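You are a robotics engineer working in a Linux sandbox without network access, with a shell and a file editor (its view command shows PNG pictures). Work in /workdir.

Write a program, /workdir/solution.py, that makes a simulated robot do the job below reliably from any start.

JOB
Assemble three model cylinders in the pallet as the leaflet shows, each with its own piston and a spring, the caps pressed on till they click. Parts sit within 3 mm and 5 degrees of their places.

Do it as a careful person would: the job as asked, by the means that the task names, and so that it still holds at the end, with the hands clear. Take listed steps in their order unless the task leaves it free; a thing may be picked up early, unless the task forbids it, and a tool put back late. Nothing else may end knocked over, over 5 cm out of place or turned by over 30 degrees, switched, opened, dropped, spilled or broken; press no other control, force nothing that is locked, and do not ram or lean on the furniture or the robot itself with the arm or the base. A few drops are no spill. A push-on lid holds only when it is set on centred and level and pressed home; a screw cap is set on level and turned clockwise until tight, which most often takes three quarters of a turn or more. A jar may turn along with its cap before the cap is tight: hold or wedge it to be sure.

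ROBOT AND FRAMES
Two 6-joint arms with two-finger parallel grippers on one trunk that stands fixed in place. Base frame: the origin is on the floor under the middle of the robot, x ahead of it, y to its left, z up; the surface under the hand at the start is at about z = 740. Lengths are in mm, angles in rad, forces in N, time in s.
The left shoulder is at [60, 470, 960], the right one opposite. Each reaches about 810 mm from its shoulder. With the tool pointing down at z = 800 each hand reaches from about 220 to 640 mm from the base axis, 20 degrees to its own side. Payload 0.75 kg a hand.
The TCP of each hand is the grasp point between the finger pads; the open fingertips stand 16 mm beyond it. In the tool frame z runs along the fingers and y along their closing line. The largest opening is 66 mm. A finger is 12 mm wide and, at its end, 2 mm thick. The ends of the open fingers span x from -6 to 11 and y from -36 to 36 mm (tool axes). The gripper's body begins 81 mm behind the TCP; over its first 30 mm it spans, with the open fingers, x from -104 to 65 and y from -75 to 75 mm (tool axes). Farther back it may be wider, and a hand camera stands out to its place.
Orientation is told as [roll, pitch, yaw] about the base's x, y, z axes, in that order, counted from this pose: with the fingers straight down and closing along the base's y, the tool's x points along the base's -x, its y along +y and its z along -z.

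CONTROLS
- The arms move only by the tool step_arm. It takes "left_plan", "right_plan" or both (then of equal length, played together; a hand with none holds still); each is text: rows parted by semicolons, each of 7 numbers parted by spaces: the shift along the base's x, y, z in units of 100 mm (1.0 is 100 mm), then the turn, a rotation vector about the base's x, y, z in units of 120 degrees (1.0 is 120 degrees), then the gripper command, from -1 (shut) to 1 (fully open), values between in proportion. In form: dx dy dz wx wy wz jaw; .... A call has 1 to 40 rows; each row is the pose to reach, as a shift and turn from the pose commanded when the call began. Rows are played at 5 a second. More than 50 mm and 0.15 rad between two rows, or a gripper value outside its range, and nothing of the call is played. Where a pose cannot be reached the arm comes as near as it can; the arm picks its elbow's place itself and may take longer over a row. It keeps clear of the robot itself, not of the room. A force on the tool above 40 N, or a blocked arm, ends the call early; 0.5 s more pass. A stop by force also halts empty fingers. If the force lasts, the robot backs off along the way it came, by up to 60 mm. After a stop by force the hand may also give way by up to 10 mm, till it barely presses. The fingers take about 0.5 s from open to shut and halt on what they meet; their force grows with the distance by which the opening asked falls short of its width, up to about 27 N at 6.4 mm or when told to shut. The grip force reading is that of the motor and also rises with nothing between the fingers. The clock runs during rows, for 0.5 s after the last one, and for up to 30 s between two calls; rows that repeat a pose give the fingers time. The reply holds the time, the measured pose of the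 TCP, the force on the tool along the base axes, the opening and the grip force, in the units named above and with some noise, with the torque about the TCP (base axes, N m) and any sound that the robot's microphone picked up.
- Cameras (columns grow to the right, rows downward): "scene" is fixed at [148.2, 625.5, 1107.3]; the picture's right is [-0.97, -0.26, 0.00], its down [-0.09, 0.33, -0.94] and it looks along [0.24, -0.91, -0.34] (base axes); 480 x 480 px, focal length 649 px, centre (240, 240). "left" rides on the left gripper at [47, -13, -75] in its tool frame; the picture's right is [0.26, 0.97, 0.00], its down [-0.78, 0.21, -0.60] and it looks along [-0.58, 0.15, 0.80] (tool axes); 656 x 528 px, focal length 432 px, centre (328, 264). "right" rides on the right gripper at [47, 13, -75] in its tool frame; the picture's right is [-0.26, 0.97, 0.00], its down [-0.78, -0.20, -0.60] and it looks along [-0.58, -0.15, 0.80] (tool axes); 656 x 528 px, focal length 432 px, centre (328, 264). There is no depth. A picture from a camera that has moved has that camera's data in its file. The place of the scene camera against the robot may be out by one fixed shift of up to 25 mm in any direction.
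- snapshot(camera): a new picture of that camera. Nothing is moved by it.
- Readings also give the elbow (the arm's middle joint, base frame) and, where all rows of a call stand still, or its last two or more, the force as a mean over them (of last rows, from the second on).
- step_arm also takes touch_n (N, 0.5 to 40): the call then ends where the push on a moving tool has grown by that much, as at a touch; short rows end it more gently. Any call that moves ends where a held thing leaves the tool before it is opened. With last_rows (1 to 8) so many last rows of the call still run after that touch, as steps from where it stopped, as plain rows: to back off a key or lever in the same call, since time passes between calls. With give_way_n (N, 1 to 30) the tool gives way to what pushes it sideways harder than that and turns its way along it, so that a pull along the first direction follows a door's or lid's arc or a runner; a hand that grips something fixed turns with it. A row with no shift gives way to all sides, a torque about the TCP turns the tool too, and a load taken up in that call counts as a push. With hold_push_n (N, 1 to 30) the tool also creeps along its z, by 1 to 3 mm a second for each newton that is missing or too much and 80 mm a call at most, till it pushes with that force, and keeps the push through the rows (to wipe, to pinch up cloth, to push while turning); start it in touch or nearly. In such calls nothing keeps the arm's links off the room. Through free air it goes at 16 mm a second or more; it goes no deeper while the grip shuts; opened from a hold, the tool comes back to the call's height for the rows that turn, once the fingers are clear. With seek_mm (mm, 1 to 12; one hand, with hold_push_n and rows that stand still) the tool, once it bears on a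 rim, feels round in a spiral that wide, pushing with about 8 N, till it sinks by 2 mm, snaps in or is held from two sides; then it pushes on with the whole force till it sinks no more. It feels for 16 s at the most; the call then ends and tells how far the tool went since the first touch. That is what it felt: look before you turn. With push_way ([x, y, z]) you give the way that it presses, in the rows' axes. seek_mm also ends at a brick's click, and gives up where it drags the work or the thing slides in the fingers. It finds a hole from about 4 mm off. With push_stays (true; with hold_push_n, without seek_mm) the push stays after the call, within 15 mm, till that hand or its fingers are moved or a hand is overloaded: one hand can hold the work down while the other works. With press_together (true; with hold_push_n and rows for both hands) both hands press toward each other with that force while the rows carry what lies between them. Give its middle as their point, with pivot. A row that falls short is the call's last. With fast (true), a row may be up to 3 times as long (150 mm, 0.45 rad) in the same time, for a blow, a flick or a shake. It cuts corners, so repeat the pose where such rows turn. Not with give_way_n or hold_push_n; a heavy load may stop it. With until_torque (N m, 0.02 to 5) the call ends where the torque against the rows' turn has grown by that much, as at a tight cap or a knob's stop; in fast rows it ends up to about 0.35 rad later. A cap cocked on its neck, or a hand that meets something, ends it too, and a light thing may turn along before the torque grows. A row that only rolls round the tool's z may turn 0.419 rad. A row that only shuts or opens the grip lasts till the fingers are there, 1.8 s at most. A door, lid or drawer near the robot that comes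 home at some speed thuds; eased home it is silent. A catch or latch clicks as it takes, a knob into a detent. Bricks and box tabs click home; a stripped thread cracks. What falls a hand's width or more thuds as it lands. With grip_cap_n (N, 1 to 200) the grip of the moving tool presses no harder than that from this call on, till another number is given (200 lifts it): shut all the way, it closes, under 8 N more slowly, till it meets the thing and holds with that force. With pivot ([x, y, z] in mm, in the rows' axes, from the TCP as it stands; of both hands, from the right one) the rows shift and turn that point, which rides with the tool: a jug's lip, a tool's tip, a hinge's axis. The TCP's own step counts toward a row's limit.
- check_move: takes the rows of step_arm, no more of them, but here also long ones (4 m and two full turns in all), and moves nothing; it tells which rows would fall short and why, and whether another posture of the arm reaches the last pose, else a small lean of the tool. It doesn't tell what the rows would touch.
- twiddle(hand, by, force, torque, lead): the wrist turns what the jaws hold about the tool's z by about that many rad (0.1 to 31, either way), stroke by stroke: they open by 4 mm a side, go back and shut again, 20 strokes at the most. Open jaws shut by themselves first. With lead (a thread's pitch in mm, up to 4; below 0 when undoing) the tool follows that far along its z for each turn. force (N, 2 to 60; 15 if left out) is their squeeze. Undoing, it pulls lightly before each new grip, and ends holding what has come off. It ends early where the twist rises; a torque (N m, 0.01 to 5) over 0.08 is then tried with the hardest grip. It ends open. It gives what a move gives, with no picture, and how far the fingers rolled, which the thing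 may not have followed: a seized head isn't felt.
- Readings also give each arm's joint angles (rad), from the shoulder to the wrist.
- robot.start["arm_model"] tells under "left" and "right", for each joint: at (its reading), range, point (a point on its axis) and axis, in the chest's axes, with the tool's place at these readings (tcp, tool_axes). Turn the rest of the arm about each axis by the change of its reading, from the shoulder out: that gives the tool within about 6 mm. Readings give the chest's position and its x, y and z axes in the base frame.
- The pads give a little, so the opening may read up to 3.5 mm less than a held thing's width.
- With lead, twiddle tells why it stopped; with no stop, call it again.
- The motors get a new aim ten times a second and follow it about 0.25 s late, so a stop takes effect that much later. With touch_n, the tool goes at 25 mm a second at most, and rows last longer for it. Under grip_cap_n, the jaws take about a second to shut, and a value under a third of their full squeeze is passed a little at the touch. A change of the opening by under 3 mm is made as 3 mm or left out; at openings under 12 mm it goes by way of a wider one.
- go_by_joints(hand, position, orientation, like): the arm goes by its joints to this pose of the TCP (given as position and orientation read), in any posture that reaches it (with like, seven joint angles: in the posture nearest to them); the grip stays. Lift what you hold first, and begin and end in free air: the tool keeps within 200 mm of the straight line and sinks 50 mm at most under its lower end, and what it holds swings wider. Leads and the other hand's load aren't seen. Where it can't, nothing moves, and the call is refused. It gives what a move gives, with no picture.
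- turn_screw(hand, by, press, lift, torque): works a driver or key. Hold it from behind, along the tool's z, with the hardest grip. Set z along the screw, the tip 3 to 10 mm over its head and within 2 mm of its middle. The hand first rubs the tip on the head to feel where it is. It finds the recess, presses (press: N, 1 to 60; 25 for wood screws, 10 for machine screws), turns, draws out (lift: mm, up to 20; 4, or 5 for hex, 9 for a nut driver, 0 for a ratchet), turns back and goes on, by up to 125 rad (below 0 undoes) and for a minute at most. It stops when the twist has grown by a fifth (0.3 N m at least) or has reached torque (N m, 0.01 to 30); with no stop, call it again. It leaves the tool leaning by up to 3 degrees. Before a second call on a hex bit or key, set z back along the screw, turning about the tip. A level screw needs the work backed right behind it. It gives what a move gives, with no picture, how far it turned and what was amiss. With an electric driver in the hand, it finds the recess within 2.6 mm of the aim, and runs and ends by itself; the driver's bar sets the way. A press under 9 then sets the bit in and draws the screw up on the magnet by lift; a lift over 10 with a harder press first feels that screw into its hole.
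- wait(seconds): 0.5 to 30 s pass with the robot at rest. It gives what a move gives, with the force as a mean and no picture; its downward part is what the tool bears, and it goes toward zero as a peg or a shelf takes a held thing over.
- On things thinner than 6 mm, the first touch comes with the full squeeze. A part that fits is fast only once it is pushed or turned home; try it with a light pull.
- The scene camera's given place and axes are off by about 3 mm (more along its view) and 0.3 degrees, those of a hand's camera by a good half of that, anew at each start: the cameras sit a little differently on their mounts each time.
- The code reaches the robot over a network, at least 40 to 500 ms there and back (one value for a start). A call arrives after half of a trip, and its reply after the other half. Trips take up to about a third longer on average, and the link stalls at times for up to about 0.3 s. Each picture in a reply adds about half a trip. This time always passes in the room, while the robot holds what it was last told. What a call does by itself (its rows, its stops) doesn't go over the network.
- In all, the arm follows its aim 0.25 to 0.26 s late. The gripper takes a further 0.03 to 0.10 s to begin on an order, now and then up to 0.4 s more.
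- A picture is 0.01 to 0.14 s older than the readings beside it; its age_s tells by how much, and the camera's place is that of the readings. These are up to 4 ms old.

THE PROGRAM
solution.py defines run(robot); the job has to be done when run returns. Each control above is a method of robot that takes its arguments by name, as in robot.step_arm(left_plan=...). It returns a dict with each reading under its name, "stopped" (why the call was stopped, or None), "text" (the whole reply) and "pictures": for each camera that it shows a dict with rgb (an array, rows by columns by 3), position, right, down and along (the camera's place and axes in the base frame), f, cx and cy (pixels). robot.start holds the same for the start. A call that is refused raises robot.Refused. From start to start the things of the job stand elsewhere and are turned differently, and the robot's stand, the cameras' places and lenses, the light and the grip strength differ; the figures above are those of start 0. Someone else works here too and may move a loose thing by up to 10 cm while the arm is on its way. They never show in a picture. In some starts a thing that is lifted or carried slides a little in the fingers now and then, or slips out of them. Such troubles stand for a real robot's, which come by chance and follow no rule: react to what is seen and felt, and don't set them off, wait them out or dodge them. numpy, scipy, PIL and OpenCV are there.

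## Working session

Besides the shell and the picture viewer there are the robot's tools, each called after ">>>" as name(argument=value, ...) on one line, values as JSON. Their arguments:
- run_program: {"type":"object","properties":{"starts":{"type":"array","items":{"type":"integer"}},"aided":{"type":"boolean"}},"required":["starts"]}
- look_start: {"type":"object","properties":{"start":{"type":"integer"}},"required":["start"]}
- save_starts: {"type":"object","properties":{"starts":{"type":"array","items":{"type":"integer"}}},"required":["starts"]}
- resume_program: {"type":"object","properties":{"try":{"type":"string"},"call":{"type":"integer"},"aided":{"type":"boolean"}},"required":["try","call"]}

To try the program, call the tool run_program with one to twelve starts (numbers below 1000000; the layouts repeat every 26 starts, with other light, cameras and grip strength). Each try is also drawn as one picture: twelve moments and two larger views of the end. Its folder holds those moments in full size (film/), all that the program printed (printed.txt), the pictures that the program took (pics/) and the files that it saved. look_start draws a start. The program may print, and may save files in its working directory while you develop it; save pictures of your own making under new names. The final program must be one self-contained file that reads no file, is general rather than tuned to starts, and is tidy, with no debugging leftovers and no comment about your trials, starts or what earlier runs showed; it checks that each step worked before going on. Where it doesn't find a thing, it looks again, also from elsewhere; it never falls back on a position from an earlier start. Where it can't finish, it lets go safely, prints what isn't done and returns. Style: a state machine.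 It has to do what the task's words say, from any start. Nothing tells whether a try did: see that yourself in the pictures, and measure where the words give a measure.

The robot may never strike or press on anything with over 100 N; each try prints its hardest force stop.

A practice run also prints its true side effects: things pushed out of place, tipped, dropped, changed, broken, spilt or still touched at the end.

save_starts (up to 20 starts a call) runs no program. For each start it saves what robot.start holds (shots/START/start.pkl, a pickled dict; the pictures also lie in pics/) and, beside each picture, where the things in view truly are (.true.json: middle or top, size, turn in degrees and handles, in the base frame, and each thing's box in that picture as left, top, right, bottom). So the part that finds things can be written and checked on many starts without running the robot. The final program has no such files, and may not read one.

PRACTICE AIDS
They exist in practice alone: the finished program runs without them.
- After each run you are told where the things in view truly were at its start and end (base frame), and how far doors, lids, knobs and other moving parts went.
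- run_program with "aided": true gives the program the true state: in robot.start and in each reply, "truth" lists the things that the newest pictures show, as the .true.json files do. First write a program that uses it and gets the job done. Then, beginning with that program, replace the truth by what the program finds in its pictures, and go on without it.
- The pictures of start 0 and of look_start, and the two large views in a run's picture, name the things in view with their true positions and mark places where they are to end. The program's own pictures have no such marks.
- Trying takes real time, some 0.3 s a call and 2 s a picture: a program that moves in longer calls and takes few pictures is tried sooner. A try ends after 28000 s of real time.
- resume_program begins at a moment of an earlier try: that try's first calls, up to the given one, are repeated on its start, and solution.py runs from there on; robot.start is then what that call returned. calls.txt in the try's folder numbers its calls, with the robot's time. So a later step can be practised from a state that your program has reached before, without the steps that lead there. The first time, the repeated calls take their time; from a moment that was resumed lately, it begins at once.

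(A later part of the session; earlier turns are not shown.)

```bash
cd /workdir && sed -n 300,326p src/b_vision.py; cat src/d_bench.py
```

```text
            trial = nudged(pose, np.r_[0, 0, 0, vector])
            placed = np.c_[carry(trial, curve[:, :3]), curve[:, 3:6] @ trial[:3, :3].T, curve[:, 6]]
            score = picture.scores(camera, placed, patch._replace(points=carry(trial, patch.points)), shifts, blur)
            if score.max() > best[1]:
                best = (shifted(trial, shifts[score.argmax()]), float(score.max()))
        return best

    def in_view(self, picture, camera, shape, pose):
        """The share of a shape's outline that lies in the free part of the picture."""
        curve = np.vstack(shape.outline(carry_back(pose, camera[:3, 3]), 4.0))
        pixels, depth = picture.project(camera, carry(pose, curve[:, :3]))
        return float(np.mean(picture.pick(picture.free, pixels) * (depth > 40) * (depth < 520)))

    def fit(self, picture, arm, guesses, span=4.0):
        """Takes in a picture. guesses maps each thing to use to its rough pose in it."""
        camera = arm.camera()
        curves, pixels = {}, {}
        for thing, guess in guesses.items():
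            others = [other for other in self.known() if other is not thing]
            curve = self.outline(picture, camera, thing.shape, guess, others)
            where = picture.normals(camera, carry(guess, curve[:, :3]), curve[:, 3:6] @ guess[:3, :3].T)
            shown = (picture.pick(picture.free, where[0]) > 0) & (curve[:, 6] > 0)
            if shown.sum() > 5:
                curves[thing], pixels[thing] = curve[shown], (where[0][shown], where[1][shown])
        size = len(self.cov)
        total, agreed = np.zeros(size), {}
        weights = np.zeros((size, size))


# ---------------------------------------------------------------- finding and following things

CREEP = np.array([0.2, 0.2, 0.15, 0.015, 0.015, 0.0])    # of a held part, from look to look
ASKEW = np.array([2.0, 2.0, 2.0, 0.08, 0.08, 0.0])       # doubt about a part that was upset
STANDING = np.array([30, 30, 0.1, 0.001, 0.001, 0.0])
LYING = np.array([10, 10, 0.5, 0.02, 0.02, 0.2])
LEANING = np.array([10, 10, 3.0, 0.2, 0.2, 0.2])
UNTURNED = np.zeros((1, 3))
COLOURS = ("red", "black", "silver")
HAND = np.array([[x, y, z] for x in np.linspace(-104, 65, 9) for y in np.linspace(-75, 75, 7) for z in (-81, -111)]
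                + [[x, y, -200] for x in (-45, 45) for y in (-45, 45)])


def finger_points(opening):
    """Corners of the fingers' sections, in the tool frame."""
    return np.array([[x, sign * (opening / 2 + out), 15.9 - back]
                     for back in (0, 4, 8, 13, 20, 30, 42) for sign in (1, -1)
                     for x in (-2.5 - 0.36 * back, 3.5, 9.5 + 0.2 * back)
                     for out in (0.1 * back, 2.5 + 0.42 * back)])


class Bench(World):
    """The things of the job, and the ways to find them in a picture."""

    def __init__(self):
        super().__init__()
        self.trays = {colour: self.add(colour + " tray", Tray(colour)) for colour in ("blue", "green")}
        self.pallet = self.add("pallet", Pallet())
        self.bodies, self.pistons, self.springs, self.caps = [], [], [], []
        for colour in COLOURS:
            narrow = colour == "black"
            self.bodies.append(self.add(colour + " body", body(colour, 8.2 if narrow else 10.2)))
            self.pistons.append(self.add("piston of the %s cylinder" % colour,
                                         piston("silver", 7.9) if narrow else piston("black", 9.9)))
            self.springs.append(self.add("spring of the %s cylinder" % colour, Spring()))
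            self.caps.append(self.add("cap of the %s cylinder" % colour, cap()))
        self.stock = {"blue": self.bodies + self.pistons, "green": self.caps + self.springs}
        self.fixtures = [*self.trays.values(), self.pallet]
        self.pockets, self.centre = {}, None
        self.views = []     # the last pictures and their cameras' poses, the newest first

    def others(self, thing):
        return [other for other in self.known() if other is not thing]

    def ground(self, points):
        """The height of the table, tray or pallet at these places."""
        heights = [thing.shape.top(carry_back(thing.pose(), points))
                   for thing in self.fixtures if thing.local is not None]
        return TABLE + np.max([np.zeros(len(points)), *heights], axis=0)

    def vacant(self, points, thing, margin):
        """Which of these places lie at least margin from the other parts."""
        free = np.ones(len(points), bool)
        for other in self.others(thing):
            if isinstance(other.shape, Round) and not other.held():
                apart = np.linalg.norm(points[:, :2] - other.place()[:2], axis=1)
                free &= apart > other.shape.radius + margin
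        return free

    def surroundings(self, points):
        """The distance from the robot's stand, and from where the leaflet and other things may be."""
        x, y, z = (points - self.centre).T
        return min(np.maximum(points[:, 0] - 195, z - 125).min(),
                   np.maximum(65 + 0.57 * z - 0.82 * x, np.abs(y) - 250).min(),
                   np.max([z - 90, 385 - np.abs(y), -x], axis=0).min())

    def room(self, tool, opening, skipped):
        """The hand's least distance from the table and from all things but some."""
        fingers, hand = carry(tool, finger_points(opening)), carry(tool, HAND)
        low = hand[hand[:, 2] < TABLE + 65]
        points, spare = np.r_[fingers, low], np.r_[np.zeros(len(fingers)), np.full(len(low), 7)]
        return min([fingers[:, 2].min() - TABLE + 4, hand[:, 2].min() - TABLE - 7, self.surroundings(hand)]
                   + [(thing.shape.distance(carry_back(thing.pose(), points)) - spare).min()
                      for thing in self.known() if thing not in skipped])

    def free_spots(self, part):
        """Places on the table and in the trays where the part can be stood."""
        spots = self.centre - [70, 0, 0] + grid(340, 10)
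        spots = spots[(spots[:, 0] > max(290, self.centre[0] - 200)) & (spots[:, 0] < self.centre[0] + 40)]
        spots[:, 2] = self.ground(spots)
        spots = spots[self.vacant(spots, part, part.shape.radius + 25)]
        for fixture in self.fixtures:
            spots = spots[fixture.shape.distance(carry_back(fixture.pose(), spots - 20 * UP)) > 31]
        return spots

    def refine(self, picture, camera, thing, pose, reach):
        """The best level shift of a pose, up to reach, and its score."""
        pixel, others = np.linalg.norm(pose[:3, 3] - camera[:3, 3]) / picture.f, self.others(thing)
        if reach > 12 * pixel:
            shifts, reach = grid(reach, 2.5 * pixel), 4.5 * pixel
            pose = self.match(picture, camera, thing.shape, pose, shifts, UNTURNED, 2.5, others)[0]
        return self.match(picture, camera, thing.shape, pose, grid(reach, pixel), UNTURNED, 1.0, others)

    def candidates(self, picture, camera, thing, centre, reach, stances, floor=None):
        """Rough poses of a thing round a centre, and their scores, the likeliest first."""
        shape, found = thing.shape, []
        small = isinstance(shape, Round)
        tile, turns = 40 if small else 120, np.outer(shape.yaws, UP)
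        for middle in np.r_[centre[:2], floor or TABLE] + grid(reach + tile / 2, tile):
            if self.in_view(picture, camera, shape, frame(middle)) < 0.25:
                continue
            step = (2.5 if small else 4.0) * np.linalg.norm(middle - camera[:3, 3]) / picture.f
            spots = middle + grid(tile / 2 + step, step)
            if small and floor is None:
                spots[:, 2] = self.ground(spots)
                pixels = picture.project(camera, spots + shape.middle)[0]
                spots = spots[self.vacant(spots, thing, 2.0)
                              & picture.outlined(pixels, shape.colour, 6 * shape.radius / step)]
            for stance in stances if len(spots) else ():
                found.append(self.match(picture, camera, shape, stance, spots, turns, 2.5 if small else 3.5))
        return sorted(found, key=lambda candidate: -candidate[1])

    def find_part(self, picture, arm, part, centre, reach):
        """Looks for a part that stands upright."""
        camera = arm.camera()
        found = [self.match(picture, camera, part.shape, pose, grid(2.5, 0.5), UNTURNED, 1.0)
                 for pose, _ in self.candidates(picture, camera, part, centre, reach, part.shape.stances)[:4]]
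        pose, score = max(found, key=lambda candidate: candidate[1], default=(None, 0))
        if score > PLAIN:
            self.put(part, pose, STANDING)
            self.fit(picture, arm, {part: pose})

    def lay(self, picture, arm, part, pose, floor):
        """Fits a part that lies on the ground, or about on some floor, from a rough pose.

        Returns how far the fit is to be trusted.
        """
        shape, camera = part.shape, arm.camera()
        rests = abs(slant(pose) - shape.rests).min() < 0.1
        spread = LEANING if floor or not rests else STANDING if slant(pose) < 0.1 else LYING
        for span in (7.0, 4.0):
            if floor is None:
                middle = carry(pose, [shape.middle])
                over = pose[2, 3] + shape.lowest(pose[2, 2]) - self.ground(middle)[0]
                if spread is STANDING:
                    over = min((over - stance[2, 3] for stance in shape.stances), key=abs)
                sight = middle[0] - camera[:3, 3]
                pose = shifted(pose, -over * sight / sight[2])
            self.put(part, pose, spread)
            agreed = self.fit(picture, arm, {part: pose}, span).get(part, 0)
            pose = part.pose()
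        return np.sqrt(agreed) * (1.15 if spread is STANDING else 1.0 if rests else 0.85)

    def evidence(self, views, part):
        """How well the part's pose fits in some views, and on how long an outline that rests."""
        scores, lengths = [], []
        for picture, camera in views:
            curve = self.outline(picture, camera, part.shape, part.pose(), self.others(part), 3.0)
            pixels = picture.project(camera, carry(part.pose(), curve[:, :3]))[0]
            free = picture.pick(picture.free, pixels)
            if not scores or free.sum() > 0.6 * len(free) > 0:
                scores.append(self.refine(picture, camera, part, part.pose(), 3.0 if scores else 0.1)[1])
                lengths.append(np.abs(curve[:, 6]) @ free + 1)
        return np.average(scores, weights=lengths), lengths[0]

    def uncluttered(self, picture, camera, part):
        """The picture without what the other things account for."""
        return picture.cover([picture.project(camera, carry(other.pose(), hull))[0]
                              for other in self.others(part) for hull in other.shape.hulls
                              if self.in_view(picture, camera, other.shape, other.pose()) > 0])

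    def find_fallen(self, arm, part, centre, reach, floor):
        """Looks for a part that may lie in any way, but not where it was often sought in vain.

        What the newest picture suggests has to agree with the ones before it.
        """
        views = [(picture if floor else self.uncluttered(picture, camera, part), camera)
                 for picture, camera in self.views]
        (picture, camera), before, tried = views[0], self.remember(), []
        least, most, best = 0.45 if floor else 0.3, 0.0, before
        for pose, _ in self.candidates(picture, camera, part, centre, reach, part.shape.tumbles, floor)[:250]:
            middle = carry(pose, part.shape.middle)
            near = [other for other in tried if np.linalg.norm(other[:3, 3] - pose[:3, 3]) < 25]
            if (len(tried) < 36 and len(near) < 18 and self.surroundings(middle[None]) > -15
                    and sum(level_distance(middle, place) < 10 for place in part.refuted) < 4
                    and all(np.linalg.norm((other - pose)[:3, 2:] * [20, 1]) > 5 for other in near)):
                tried.append(pose)
                trust = self.lay(picture, arm, part, pose, floor)
                score, length = self.evidence(views, part)
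                if trust * score > least and (trust * score - 0.2) * length > most:
                    most, best = (trust * score - 0.2) * length, self.remember()
                self.restore(before)
        self.restore(best)
        return best is not before

    def find_fixture(self, picture, arm, thing, centre, reach):
        """Looks for a tray or the pallet, and keeps it only if its outline then fits."""
        found = self.candidates(picture, arm.camera(), thing, centre, reach, thing.shape.stances)
        if not found or found[0][1] < 0.12:
            return False
        pose, before = found[0][0], self.remember()
        self.put(thing, shifted(pose, (TABLE - pose[2, 3]) * UP), RESTING)
        if self.fit(picture, arm, {thing: pose}, 12.0).get(thing, 0) > 0.45:
            return True
        self.restore(before)
        return False

    def follow(self, picture, arm, thing):
        """The thing's rough pose in the picture, or None. It may have been nudged a little."""
        camera, least = arm.camera(), SEEN if isinstance(thing.shape, Round) else 0.6 * SEEN
        doubt = min(2.5 * self.doubt(thing, arm)[:2].max() + 0.5, 20)
        pose, score = self.refine(picture, camera, thing, thing.pose(), doubt)
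        if thing.holder is None and score < 0.6:
            nudge, better = self.refine(picture, camera, thing, thing.pose(), doubt + 6)
            if better > max(1.3 * score, least + 0.1):
                self.loosen(thing, RESTING * np.linalg.norm(nudge[:3, 3] - thing.place()) / 30)
                return nudge
        return pose if score > least else None

    def look(self, arm):
        """Takes a picture and fits the known things to it. Returns it and the things seen."""
        picture = arm.snapshot()
        for thing in self.known():
            self.loosen(thing, CREEP if thing.held() else RESTING / 300)
        camera, guesses = arm.camera(), {}
        for thing in self.known():
            if (thing.held() and thing.holder is not arm
                    or self.in_view(picture, camera, thing.shape, thing.pose()) < 0.25):
                continue
            pose = self.follow(picture, arm, thing)
            if pose is not None:
                guesses[thing] = pose
        agreed = self.fit(picture, arm, guesses, 5.0)
        self.views = [(picture, arm.camera()), *self.views[:2]]
        return picture, {thing for thing in agreed if agreed[thing] > 0.35}

    def reconsider(self, picture, arm, part, shifts, turns):
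        """Moves a part to a clearly better fit among some shifts and turns. Returns its score."""
        camera, before = arm.camera(), self.remember()
        present = self.refine(picture, camera, part, part.pose(), 0.6)[1]
        rough = self.match(picture, camera, part.shape, part.pose(), shifts, turns, 2.5, self.others(part))[0]
        self.put(part, rough, ASKEW, part.holder)
        self.fit(picture, arm, {part: rough}, 7.0)
        score = self.refine(picture, camera, part, part.pose(), 0.6)[1]
        if score > max(1.2 * present, FOUND):
            return score
        self.restore(before)
        return present

    def take_stock(self, picture, arm, seen, centre, reach, parts):
        """Looks anew for the fixtures and the loose parts that are not where they were."""
        def missed(thing, share):
            return (thing.local is not None and thing not in seen
                    and self.in_view(picture, arm.camera(), thing.shape, thing.pose()) > share)
        for fixture in self.fixtures:
            if missed(fixture, 0.5):
                self.find_fixture(picture, arm, fixture, fixture.place(), 110)
        for part in parts:
            if missed(part, 0.9):
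                part.forget()
        for part in parts:
            if part.local is None:
                self.find_part(picture, arm, part, centre, reach)

    def read_marks(self, picture, arm):
        """Tells the pockets apart by the colours of the marks before them."""
        shape, colours = self.pallet.shape, []
        for y in shape.pockets:
            patch = np.array([[shape.mark_x + a, y + b, shape.base] for a in (-1.5, 0, 1.5) for b in range(-10, 11, 2)])
            pixels = picture.project(arm.camera(), carry(self.pallet.pose(), patch))[0]
            free = picture.pick(picture.free, pixels) > 0
            if free.mean() < 0.4:
                return
            colours.append(np.median(picture.pick(picture.rgb, pixels[free]), axis=0))
        colours = np.array(colours)
        redness = colours[:, 0] / (colours[:, 1:].mean(1) + 4)
        red = int(redness.argmax())
        black, silver = sorted({0, 1, 2} - {red}, key=lambda index: colours[index].sum())
        if redness[red] > 1.15 * redness[silver] and colours[silver].sum() > 1.15 * colours[black].sum():
            self.pockets = dict(zip(COLOURS, np.array(shape.pockets)[[red, black, silver]]))
```

```bash
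cd /workdir && sed -n 1,340p src/e_job.py
```

```text
# ---------------------------------------------------------------- the job

CARRY = 803.0                           # whatever hangs lowest on a hand travels at this height
LANE = np.array([-80.0, 0.0, 46.0])     # parts are carried this low along the pallet's front
# Leans of the fingers against a part's axis: those with which it can be fitted, and all others.
LEANS = list(np.radians([10, 5, 15, 20, 0, 24, 28]))
STEEP = sorted(np.radians([*range(-175, 0, 5), *range(35, 181, 5)]), key=lambda lean: abs(lean - 0.13))
SWINGS = np.radians(np.arange(-90, 91, 15))
HELD = np.array([0.8, 0.8, 0.4, 0.015, 0.015, 0.0])      # doubt about a part just gripped
SEATED = np.array([0.3, 0.3, 0.3, 0.005, 0.005, 0.0])    # about one in its pocket or bore
PERCHED = np.array([0.8, 0.8, 1.5, 0.03, 0.03, 0.0])     # about a cap
AIMS = np.array([[0, 0, 0], [0, 0, 0], [-1, 0, 0], [1, 0, 0], [0, 1, 0], [0, -1, 0]])
MOST_SETBACKS = 20                      # for one part

# For each kind: how far below its top the fingertips grip, the width there, from what slant
# (degrees) it rocks back upright, and the score from which it is plainly seen in its place; then
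# the height of its foot over its host's: at the mouth, once it has entered, when let go, at home.
Handling = namedtuple("Handling", "bite width rocks plain mouth entered release home")
HANDLING = {"body": Handling(12.0, 40.0, 40, 0.5, 24.0, 22.0, 13.5, 15.0),
            "piston": Handling(7.0, 8.0, 32, 0.35, 21.0, 18.8, 14.5, 2.0),
            "spring": Handling(6.0, 15.8, 20, 0.68, 21.0, 18.8, 13.5, 5.0),
            "cap": Handling(3.5, 40.0, 68, 0.6, 25.0, 24.8, 24.8, 21.0)}
CAP_ON_SPRING = 24.0


class Unfinished(Exception):
    """The present step cannot be done."""


def handling(part):
    return HANDLING[part.shape.kind]


def pointing(point, target, heading, lean):
    """The tool's pose that has a point of the tool at target."""
    axes = tool_axes(heading, lean)
    return frame(target - axes @ point, axes)


def placing(held, foot, heading):
    """The tool's pose that stands a part, held so in the tool frame, upright at foot."""
    axes = tool_axes(heading, 0)
    axis = axes @ held[:3, 2]
    axes = turn(unit(np.cross(axis, UP)) * np.arccos(np.clip(axis[2], -1, 1))) @ axes
    return frame(foot - axes @ held[:3, 3], axes)


def lean_in(held):
    """The fingers' lean against the axis of a part that is held so."""
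    return np.arctan2(-held[0, 2], -held[2, 2])


class Job:
    """The state machine: each state is a method that returns the next one."""

    def __init__(self, robot):
        self.bench = bench = Bench()
        self.arms = {side: Arm(side, robot, bench) for side in SIDES}
        self.hosts = {part: bench.pallet for part in bench.bodies}
        for parts in (bench.pistons, bench.springs, bench.caps):
            self.hosts.update(zip(parts, bench.bodies))
        self.done, self.failed = [], {}
        self.part = self.lean = self.spin = self.heading = self.opening = None
        self.takers = None      # if the part is to be put down: the arms that must then reach it
        self.taken_at = None    # the tool's pose when it gripped the part
        self.search = []        # where a missing part is yet to be sought
        self.floor = None       # the height that it is taken to lie at, if not on the ground
        self.inserted = False   # whether it was led into its place, rather than lost over it
        self.arm = self.arms["left"]
        self.setbacks = self.misses = self.presses = self.clicks = 0

    def run(self):
        state = self.survey
        while state is not None:
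            try:
                state = state()
            except Interrupted:
                self.setbacks += 1
                state = self.recover if self.setbacks < 2 * MOST_SETBACKS else self.report
            except Unfinished as reason:
                self.failed.setdefault(self.part, str(reason))
                state = self.give_up

    def setback(self, reason):
        self.setbacks += 1
        if self.setbacks > MOST_SETBACKS and self.part not in self.failed:
            raise Unfinished(reason)

    # ------------------------------------------------------------ moves

    def make_way(self, arm):
        for other in self.arms.values():
            if other is not arm:
                self.park(other)

    def fly(self, arm, pose):
        """Takes the hand over everything on the table to a pose."""
        self.make_way(arm)
        self.go_over(arm, pose)

    def park(self, arm):
        pose = frame([350, 0.92 * arm.shoulder[1], 930], tool_axes(0, 0))
        if np.linalg.norm(arm.goal[:3, 3] - pose[:3, 3]) > 40:
            self.go_over(arm, pose)

    def cleared(self, arm, pose, height):
        """The pose, raised if need be so that all on the hand is at least at this height."""
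        hanging = np.vstack([TIP, HAND] + [carry(thing.local, hull) for thing in self.bench.things
                                           if thing.holder is arm for hull in thing.shape.hulls])
        return raised(pose, max(0, height - carry(pose, hanging)[:, 2].min()))

    def go_over(self, arm, pose):
        stops = [pose]
        if np.linalg.norm((twist_between(arm.goal, pose) * METRIC)[[0, 1, 3, 4, 5]]) > 15:
            first, last = (self.cleared(arm, end, CARRY) for end in (arm.goal, pose))
            stops = [*([first] if first[2, 3] > arm.goal[2, 3] + 3 else []), *arm.detour(first, last),
                     *([last] if last[2, 3] > pose[2, 3] + 3 else []), pose]
        arm.travel(*stops)

    def go_round(self, arm, pose):
        """Carries the part to a pose over the pallet without passing over the other cylinders."""
        pallet, held = self.bench.pallet, self.part.local
        start, end = (carry_back(pallet.pose(), (tool @ held)[:3, 3]) for tool in (arm.goal, pose))
        corner = np.clip(start[1], -pallet.shape.half[1], pallet.shape.half[1])
        lane = [self.cleared(arm, placing(held, carry(pallet.pose(), LANE + [0, y, 0]), self.heading), TABLE + LANE[2])
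                for y in (corner, end[1])]
        if (np.abs(start[:2]) < pallet.shape.half).all() or not all(arm.reaches(stop, 0.3) for stop in lane):
            self.go_over(arm, pose)
        else:
            first = self.cleared(arm, arm.goal, TABLE + LANE[2])
            arm.travel(first, *arm.detour(first, lane[0]), *lane, pose)

    def inspect(self, arms, point, distance, swing=0.0):
        """Looks at a point from about this far, with the first of the arms that can."""
        spot = np.array([47, 0, -75]) + distance * unit(np.array([-0.42, 0, 0.9]))
        for lean in np.radians([0, 10, 20, 30]):
            for arm in arms:
                pose = pointing(spot, point, arm.bearing(point) + swing * np.sign(arm.shoulder[1]), lean)
                if (pose[0, 3] > 265 and arm.reaches(pose, 0.35)
                        and (distance > 200 or self.bench.room(pose, WIDE, []) > 4)):
                    arm.opening = WIDE
                    self.fly(arm, pose)
                    return arm, *self.bench.look(arm)
        return None, None, set()

    def let_go(self, opening=None):
        """Opens just enough to clear the part (higher up, if the fingers jam) and draws back."""
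        arm, opening = self.arm, opening or handling(self.part).width + 6
        for _ in range(3):
            arm.grip(opening)
            if arm.gap > opening - 1.5:
                break
            arm.grip(opening - 4)
            arm.ease(raised(arm.goal, 3))
        self.bench.views = []
        self.draw_back()

    def draw_back(self):
        arm = self.arm
        arm.travel(raised(arm.goal, 22), stride=10)
        arm.opening = WIDE
        arm.travel(shifted(arm.goal, arm.goal[:3, :3] @ [5, 0, -20]))

    def holds(self):
        return abs(self.arm.gap + 1.3 - handling(self.part).width) < 3.0

    def sees_held(self, picture):
        """Measures anew how the part sits in the fingers, between which it can slide and pivot."""
        axes = self.arm.pose()[:3, :3]
        shifts = grid(10, 0.7)[:, [0, 2, 1]] @ axes.T
        turns = np.outer(np.radians(np.arange(-35, 36, 5)), axes[:, 1])
        return self.bench.reconsider(picture, self.arm, self.part, shifts, turns) > SEEN

    # ------------------------------------------------------------ plans

    def nearest(self, point):
        return sorted(self.arms.values(), key=lambda arm: np.linalg.norm(arm.shoulder - point))

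    def loose_parts(self):
        return [part for part in self.hosts if part not in self.done and part.holder is None]

    def seat(self, height):
        """The point on the axis of the part's place, this high over its host's foot."""
        shape = self.part.shape
        y = self.bench.pockets[shape.colour] if shape.kind == "body" else 0
        return carry(self.hosts[self.part].pose(), [0, y, 0]) + UP * height

    def height(self):
        return (self.part.place() - self.seat(0))[2]

    def easiest(self, arm, poses, opening, skipped, bend, margin=1.0):
        """The key of the pose that is in reach and leaves the hand most room, or None."""
        options = []
        for key, pose in poses.items():
            heading = np.arctan2(-pose[0, 1], pose[1, 1])
            swing = (heading - arm.bearing(pose[:3, 3]) + np.pi) % (2 * np.pi) - np.pi
            if abs(swing) < 1.75 and pose[0, 3] > 245 and slant(pose) > 125:
                room = self.bench.room(pose, opening, skipped)
                if room > margin:
                    options.append((abs(swing) + 0.2 * abs(heading) + 3 * abs(pose[2, 1])
                                    + 0.06 * max(0, 6 - room) ** 2, key))
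        return next((key for _, key in sorted(options)
                     if arm.reaches(poses[key], bend) and arm.reaches(raised(poses[key], 50), bend)), None)

    def gripping(self, spin, lean):
        """The tool's pose that grips the part, and how far it had to rise to clear the ground.

        Spin and lean count in the part's frame, as if it stood upright.
        """
        part, how = self.part, handling(self.part)
        pad = TIP - [0, 0, 1.0 if abs(lean) < 0.55 else 3.0]
        pose = part.pose() @ pointing(pad, UP * (part.shape.height - how.bite + 1), spin, lean)
        corners = carry(pose, [TIP + [x, y * (how.width / 2 + 5), 0] for x in (-3.5, 3.5) for y in (-1, 1)])
        rise = max(0.0, self.bench.ground(part.middle()[None])[0] + 0.7 - corners[:, 2].min())
        return raised(pose, rise), rise

    def pick_spin(self, arm, lean, opening, bend, margin):
        pose = self.part.pose()
        ahead = (unit((pose[:3, 3] - arm.shoulder) * [1, 1, 0]) + 20 * UP * (slant(pose) > 3)) @ pose[:3, :3]
        grips = {spin: self.gripping(spin, lean)
                 for spin in np.arctan2(ahead[1], ahead[0]) + np.radians(np.arange(0, 360, 15))}
        return self.easiest(arm, {spin: tool for spin, (tool, rise) in grips.items() if rise < 3},
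                            opening, [self.part], bend, margin)

    def place_heading(self, arm, held, bend):
        foot = self.seat(handling(self.part).release)
        return self.easiest(arm, {heading: placing(held, foot, heading) for heading in arm.bearing(foot) + SWINGS},
                            handling(self.part).width + 6, [self.part, self.hosts[self.part]], bend)

    def route(self, leans, margin, fitting):
        """An arm, lean and opening with which the part can be picked, and fitted if that is asked."""
        part = self.part
        for opening in handling(part).width + np.array([12, 6]):
            for lean in leans:
                held = np.linalg.inv(self.gripping(0, lean)[0]) @ part.pose()
                for arm in self.nearest(part.place()):
                    if (self.pick_spin(arm, lean, opening, 0.5, margin) is not None
                            and (not fitting or self.place_heading(arm, held, 0.6) is not None)):
                        return arm, lean, opening
        return None

    def setting_down(self):
        """The tool's pose that leaves the held part on a free place, as upright and low as can be."""
        part, arm, bench, how = self.part, self.arm, self.bench, handling(self.part)
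        spots, leans, options = bench.free_spots(part), [], []
        stretch = np.max([np.linalg.norm(spots - taker.shoulder, axis=1) for taker in self.takers], axis=0)
        chosen = []
        for index in np.argsort(stretch):
            if len(chosen) < 14 and all(level_distance(spots[index], spots[other]) > 35 for other in chosen):
                chosen.append(index)
        for lean in [lean_in(part.local), *np.radians(np.arange(-85, 86, 5))]:
            tool = pointing(carry(part.local, part.shape.middle), np.zeros(3), 0, lean)
            pose = tool @ part.local
            tool = raised(tool, -pose[2, 3] - part.shape.lowest(pose[2, 2]))
            fall = max(0, 10 - carry(tool, HAND)[:, 2].min(), 1 - carry(tool, [TIP, TOE])[:, 2].min())
            tilt = slant(pose) / how.rocks
            leans.append((fall / 25 + 2 * tilt + 8 * np.clip(tilt - 1, 0, 0.4), lean, raised(tool, fall)))
        for cost, lean, tool in sorted(leans, key=lambda option: option[:2])[:6]:
            for index in chosen:
                for swing in SWINGS:
                    pose = frame(spots[index], turn(UP * (arm.bearing(spots[index]) + swing))) @ tool
                    options += [(cost + stretch[index] / 100 + 0.3 * abs(swing) + rise / 12, raised(pose, rise))
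                                for rise in (0, 14, 32)]
        for _, pose in sorted(options, key=lambda option: option[0]):
            if bench.room(pose, how.width + 6, [part]) > 2 and arm.reaches(pose, 0.45):
                return pose
        return self.taken_at

    # ------------------------------------------------------------ states: finding

    def survey(self):
        """Finds the trays and the parts in them."""
        bench = self.bench
        for colour, arm in zip(("blue", "green"), self.arms.values()):
            tray, side = bench.trays[colour], np.sign(arm.shoulder[1])
            for x, y in ((420, 230), (420, 380), (420, 90), (540, 200), (540, 380), (340, 230)):
                point = np.array([x, side * y, TABLE])
                picture = self.inspect([arm], point, 360)[1]
                if picture and bench.find_fixture(picture, arm, tray, point, 170):
                    break
            else:
                raise Unfinished("the %s is not to be seen" % tray.name)
            arm.settle(arm.goal)
            for distance, swing in ((280, 0), (240, 0.5), (240, -0.5), (300, 0.9), (300, -0.9)):
                if swing < 0 and all(part.local is not None for part in bench.stock[colour]):
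                    break
                _, picture, seen = self.inspect([arm], tray.place(), distance, swing)
                if picture:
                    bench.take_stock(picture, arm, seen, tray.place(), 100, bench.stock[colour])
        return self.find_pallet

    def find_pallet(self):
        """Finds the pallet, and from its marks which pocket takes which body."""
        bench = self.bench
        middle = np.mean([tray.place() for tray in bench.trays.values()], axis=0)
        for y, distance, swing in ((0, 300, 0.4), (0, 260, -0.2), (0, 340, 0.8), (0, 340, -0.6),
                                   (100, 340, 0), (-100, 340, 0)):
            point = middle + [0, y, 0]
            arm, picture, seen = self.inspect(self.nearest(point), point, distance, swing)
            if picture and (bench.pallet in seen or bench.find_fixture(picture, arm, bench.pallet, point, 110)):
                bench.read_marks(picture, arm)
                if bench.pockets:
                    bench.centre = bench.pallet.place().copy()
                    return self.choose
        raise Unfinished("the pallet and its marks are not to be seen")

    def choose(self):
        """Takes up the leaflet's next step: the bodies, then pistons, springs and caps."""
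        bench = self.bench
        earlier = [None] * 3
        for parts in (bench.bodies, bench.pistons, bench.springs, bench.caps):
            ready = [part for part, before in zip(parts, earlier)
                     if part not in [*self.done, *self.failed] and before in [None, *self.done]]
            if ready:
                self.part = min(ready, key=lambda part: np.inf if part.local is None
                                else level_distance(part.place(), bench.centre))
                self.setbacks = self.misses = self.presses = 0
                self.search, self.floor, bench.views = [], None, []
                return self.plan
            earlier = parts
        return self.finish

    def miss(self):
        """Plans where to look for a part that is not where it should be: near there first."""
        bench, part = self.bench, self.part
        self.setback("it is never where it seemed to be")
        part.forget()
        points = [fixture.place() for fixture in bench.fixtures]
        points += [bench.centre + [x, y, 0] for x in (-130, 20) for y in range(-480, 481, 160)]
        last = points[0] if part.last_place is None else np.r_[part.last_place[:2], TABLE]
        points.sort(key=lambda point: level_distance(point, last))
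        mouth = self.seat(handling(part).mouth)
        on_mouth = [(mouth, swing, mouth[2] - 1) for swing in (0.7, 0) if level_distance(last, mouth) < 35]
        elsewhere = self.search or [(point, swing, None) for swing in (0, 0.8) for point in points]
        self.search = [(last, 0, None), *on_mouth, (last, 0.8, None), (last, -0.8, None), *elsewhere]
        return self.hunt

    def hunt(self):
```

```bash
cd /workdir && sed -n 340,660p src/e_job.py
```

```text
    def hunt(self):
        """Looks for the part at the next place: on the ground, or on the mouth that it belongs in."""
        bench, part = self.bench, self.part
        if not self.search:
            raise Unfinished("it is nowhere to be seen")
        point, swing, self.floor = self.search.pop(0)
        arm, picture, seen = self.inspect(self.nearest(point), point, 150 if self.floor else 250, swing)
        if picture is None:
            return self.hunt
        bench.take_stock(picture, arm, seen, point, 140, [other for other in self.loose_parts() if other is not part])
        return self.examine if bench.find_fallen(arm, part, point, 10 if self.floor else 110, self.floor) else self.hunt

    def examine(self):
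        """Looks from close by and from another side at how a part lies that may have fallen."""
        bench, part = self.bench, self.part
        part.forget()
        point = part.last_place
        for distance, swing in ((165, -0.6), (165, 0.9), (210, 0.3)):
            arm, picture, _ = self.inspect(self.nearest(point), point, distance, swing)
            if picture and bench.find_fallen(arm, part, point, 20, self.floor):
                return self.plan
        part.refuted += [point, point]
        return self.hunt if self.search else self.miss

    # ------------------------------------------------------------ states: fetching

    def plan(self):
        """Chooses the grip. A part that can't be fitted with any is first stood on the table."""
        if self.part.local is None:
            return self.miss
        self.takers, route = None, self.route(LEANS, 1.0, True)
        if route is None:
            self.setback("it is out of reach")
            route = self.route(LEANS + STEEP, 1.0, False) or self.route(LEANS + STEEP, -2.5, False)
            if route is None:
                raise Unfinished("it is out of the fingers' reach")
            self.takers = list(self.arms.values()) if route[1] in LEANS else [route[0]]
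        self.arm, self.lean, self.opening = route
        return self.approach

    def find_grip(self, bend):
        for margin in (1.0, -2.5):
            self.spin = self.pick_spin(self.arm, self.lean, self.opening, bend, margin)
            if self.spin is not None:
                return True
        return False

    def approach(self):
        """Looks at the part from where the hand will come in."""
        part, arm, bench = self.part, self.arm, self.bench
        self.find_grip(0.5)
        grip = self.gripping(self.spin, self.lean)[0]
        view = shifted(grip, grip[:3, :3] @ [10, 0, -60])
        arm.opening = WIDE
        self.fly(arm, raised(view, max(0, CARRY - 10 - carry(view, TIP)[2])))
        seen = bench.look(arm)[1]
        if part not in seen and not bench.find_fallen(arm, part, part.middle(), 10, self.floor):
            part.refuted.append(part.middle())
            return self.miss
        if self.find_grip(0.35):
            return self.pick
        self.setback("it is out of the fingers' reach")
        return self.plan

    def pick(self):
        """Grips the part across its axis."""
        part, arm, bench = self.part, self.arm, self.bench
        arm.opening = self.opening
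        grip = self.gripping(self.spin, self.lean)[0]
        top = part.place()[2] - part.shape.lowest(-part.pose()[2, 2])
        way = unit(UP - grip[2, 1] * grip[:3, 1])
        above = shifted(grip, way * (top + 9 - carry(grip, TIP)[2]) / way[2])
        self.go_over(arm, above)
        arm.settle(above)
        if part not in bench.look(arm)[1] and not part.refuted:
            part.refuted.append(part.middle())
            return self.miss
        grip = self.gripping(self.spin, self.lean)[0]
        arm.ease(grip, 1.3)
        for _ in range(2):
            if np.linalg.norm(arm.pose()[:3, 3] - grip[:3, 3]) > 1.0:
                arm.settle(grip, 1.4)
        arm.grip(0)
        if not self.holds():
            part.refuted.append(part.middle())
            self.let_go(self.opening if arm.gap < self.opening - 6 else WIDE)
            return self.miss
        held = np.linalg.inv(arm.pose()) @ part.pose()
        held[1, 3] -= carry(held, UP * (part.shape.height - handling(part).bite))[1]
        bench.put(part, arm.pose() @ held, HELD, arm)
        part.refuted, self.search, self.floor, self.taken_at, self.inserted = [], [], None, grip, False
        return self.lift

    def lift(self):
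        arm = self.arm
        arm.travel(raised(arm.goal, 25), stride=10)
        if not self.holds():
            return self.recover
        self.sees_held(self.bench.look(arm)[0])
        return self.set_down if self.takers else self.bring

    def bring(self):
        """Carries the part to over its place, and looks at both."""
        part, arm, bench = self.part, self.arm, self.bench
        if not self.can_fit():
            return self.put_aside
        self.make_way(arm)
        self.go_round(arm, placing(part.local, self.seat(handling(part).mouth + 27), self.heading))
        if not self.holds():
            return self.recover
        picture, seen = bench.look(arm)
        if not self.sees_held(picture):
            return self.put_aside
        if self.hosts[part] not in seen and bench.pallet not in seen:
            self.setback("the pallet is not to be seen")
            arm.travel(raised(arm.goal, 90))
            picture, seen = bench.look(arm)
            if bench.pallet not in seen:
                bench.find_fixture(picture, arm, bench.pallet, bench.pallet.place(), 110)
            return self.bring
        return self.align

    def can_fit(self):
        """Whether the part, as it now sits in the fingers, can be put in its place."""
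        self.heading = self.place_heading(self.arm, self.part.local, 0.3)
        return self.heading is not None and -5 < np.degrees(lean_in(self.part.local)) < 36

    def put_aside(self):
        """A part that sits badly in the fingers is put down, to be gripped anew."""
        self.setback("it would not stay straight in the fingers")
        self.takers = [self.arm]
        return self.set_down

    def set_down(self):
        """Stands the part on a free place, or lets it rock upright there."""
        part, arm, bench = self.part, self.arm, self.bench
        self.fly(arm, raised(self.setting_down(), 25))
        self.sees_held(bench.look(arm)[0])
        pose = self.setting_down()
        self.go_over(arm, raised(pose, 8))
        arm.settle(raised(pose, 8))
        if not self.holds():
            return self.recover
        arm.ease(raised(pose, -1), 1.3)
        ground = bench.ground(part.middle()[None])[0]
        stands = slant(part.pose()) < 6 and part.place()[2] < ground + 4
        bench.put(part, frame(np.r_[part.middle()[:2], ground]), STANDING / [15, 15, 1, 1, 1, 1])
        self.let_go()
        bench.look(arm)
        return self.choose if part in self.failed else self.plan if stands else self.examine

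    # ------------------------------------------------------------ states: fitting

    def aimed(self, height):
        """The tool's pose that has the part at this height on its axis; after misses, beside it."""
        return placing(self.part.local, self.seat(height) + 0.8 * AIMS[self.misses % len(AIMS)], self.heading)

    def align(self):
        """Brings the part to rest just over the mouth, by eye."""
        part, arm, bench = self.part, self.arm, self.bench
        if not self.can_fit():
            return self.put_aside
        hover = handling(part).mouth + 5
        self.go_over(arm, self.aimed(hover + 3))
        for attempt in range(4):
            arm.settle(self.aimed(hover))
            if not self.holds():
                return self.recover
            if not self.sees_held(bench.look(arm)[0]):
                break
            miss = twist_between(arm.pose(), self.aimed(hover))
            if np.linalg.norm(miss[:2]) < 1.1 + 0.3 * attempt and np.linalg.norm(miss[3:]) < 0.03:
                return self.insert
            if np.linalg.norm(miss * METRIC) > 12:
                break
        self.setback("it could not be lined up")
        return self.bring

    def insert(self):
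        """Lowers the part lightly into the mouth, rubs it over the rim if need be, and leads it down."""
        arm, how = self.arm, handling(self.part)
        inward = -unit((self.seat(0) - arm.shoulder) * [1, 1, 0])
        arm.goal = self.aimed(how.mouth + 5)
        arm.travel(self.aimed(how.entered - 3), stride=1.2)
        for pull in (2.5, 0.0):
            if self.height() > how.entered:
                arm.ease(shifted(self.aimed(how.entered - 2.5), pull * inward), 1.4)
        if self.height() > how.entered or level_distance(self.part.place(), self.seat(0)) > 3.0:
            self.misses += 1
            self.setback("it would not go in")
            arm.travel(self.aimed(how.mouth + 7), stride=5)
            return self.align
        if how.release < how.entered:
            arm.ease(placing(self.part.local, self.seat(how.release), self.heading), 1.3)
        return self.release

    def seat_part(self):
        """Takes it that the part has come to rest in its place, till a look tells better."""
        part, self.clicks = self.part, self.arm.clicks
        if part.shape.kind == "cap":
            self.bench.put(part, frame(self.seat(CAP_ON_SPRING)), PERCHED, self.hosts[part])
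        else:
            self.bench.put(part, frame(self.seat(handling(part).home)), SEATED, self.hosts[part])

    def release(self):
        self.seat_part()
        self.inserted = True
        self.let_go()
        return self.verify

    def verify(self):
        """Looks whether the part sits in its place. One that hangs on the rim is picked again."""
        part, arm, bench = self.part, self.arm, self.bench
        how = handling(part)
        shifts = np.vstack([grid(5, 1.0) + UP * rise for rise in np.arange(-3, how.mouth - how.home + 5, 1.5)])
        turns = grid(0.2, 0.2)
        for swing, least in ((None, how.plain), (0.6, how.plain), (-0.6, FOUND if self.inserted else how.plain)):
            if swing is None:
                picture = bench.look(arm)[0]
            else:
                picture = self.inspect([arm], self.seat(how.mouth), 130, swing)[1]
            if picture and bench.reconsider(picture, arm, part, shifts, turns) > least:
                break
        else:
            return self.miss
        off = level_distance(part.place(), self.seat(0))
        if part.shape.kind != "cap":
            if off < 3.5 and self.height() < max(how.home + 2.5, how.release + 3):
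                self.done.append(part)
                return self.choose
        elif self.height() < how.home + 1.6 and (arm.clicks > self.clicks or self.presses > 1):
            self.done.append(part)
            return self.choose
        elif off < 1.5 and slant(part.pose()) < 5:
            return self.press
        self.setback("it would not sit in its place")
        bench.put(part, part.pose(), HELD)
        self.floor = self.seat(how.mouth - 1)[2]
        return self.plan

    def press(self):
        """Presses the cap home with the fingertips, harder and harder till it clicks."""
        part, arm, bench = self.part, self.arm, self.bench
        self.presses += 1
        if self.presses > 4:
            raise Unfinished("it would not click")

        def top(height):
            return self.seat(height + part.shape.height)
        for lean in np.radians([8, 12, 16, 20, 24, 28]):
            pose = pointing(TOE, top(CAP_ON_SPRING), arm.bearing(top(0)), lean)
            if arm.reaches(pose, 0.45):
                break
        arm.opening = 16.0
        self.go_over(arm, raised(pose, 8))
        arm.settle(raised(pose, 6))
        bench.look(arm)
        arm.ease(frame(top(CAP_ON_SPRING - 1.5) - pose[:3, :3] @ TOE, pose[:3, :3]))
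        bench.put(part, frame(self.seat(handling(part).home + 1)), PERCHED, self.hosts[part])
        for force in range(8, 39, 4):
            arm.push(force)
            if arm.clicks > self.clicks or arm.force > 33:
                break
        for share in (0.4, -0.1):
            arm.push(share * force)
        self.draw_back()
        return self.verify

    # ------------------------------------------------------------ states: mishaps and the end

    def recover(self):
        """After a stopped move or a slip: rises, and goes on from how things now are."""
        part, arm = self.part, self.arm
        self.bench.views = []
        arm.grip(arm.opening)
        if part is not None and part.held() and not self.holds():
            if level_distance(part.place(), self.seat(0)) < 35:
                self.seat_part()
            else:
                part.forget()
        if arm.goal[2, 3] < CARRY + 40:
            arm.travel(raised(arm.goal, 25), stride=10)
        if part is None:
            return self.finish if self.failed else self.survey
        if part in self.failed:
            return self.give_up
        if part in self.done:
            return self.choose
        self.setback("the hand was stopped again and again")
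        if part.held():
            return self.set_down if self.takers else self.bring
        arm.grip(WIDE)
        return self.verify if part.holder is not None else self.plan

    def give_up(self):
        """Leaves the part safely on the table, and goes on with the other cylinders."""
        if self.part is None:
            return self.finish
        if not self.part.held():
            return self.choose
        self.takers = [self.arm]
        return self.set_down

    def finish(self):
        for arm in self.arms.values():
            arm.opening = WIDE
            self.park(arm)
        return self.report

    def report(self):
        for part in self.hosts:
            if part not in self.done:
                reason = self.failed.get(part) or self.failed.get(None) or "an earlier step is not done"
                print("Not done: the %s is not fitted (%s)." % (part.name, reason))
        if len(self.done) == len(self.hosts):
            print("All three cylinders are assembled.")


def run(robot):
    Job(robot).run()
```

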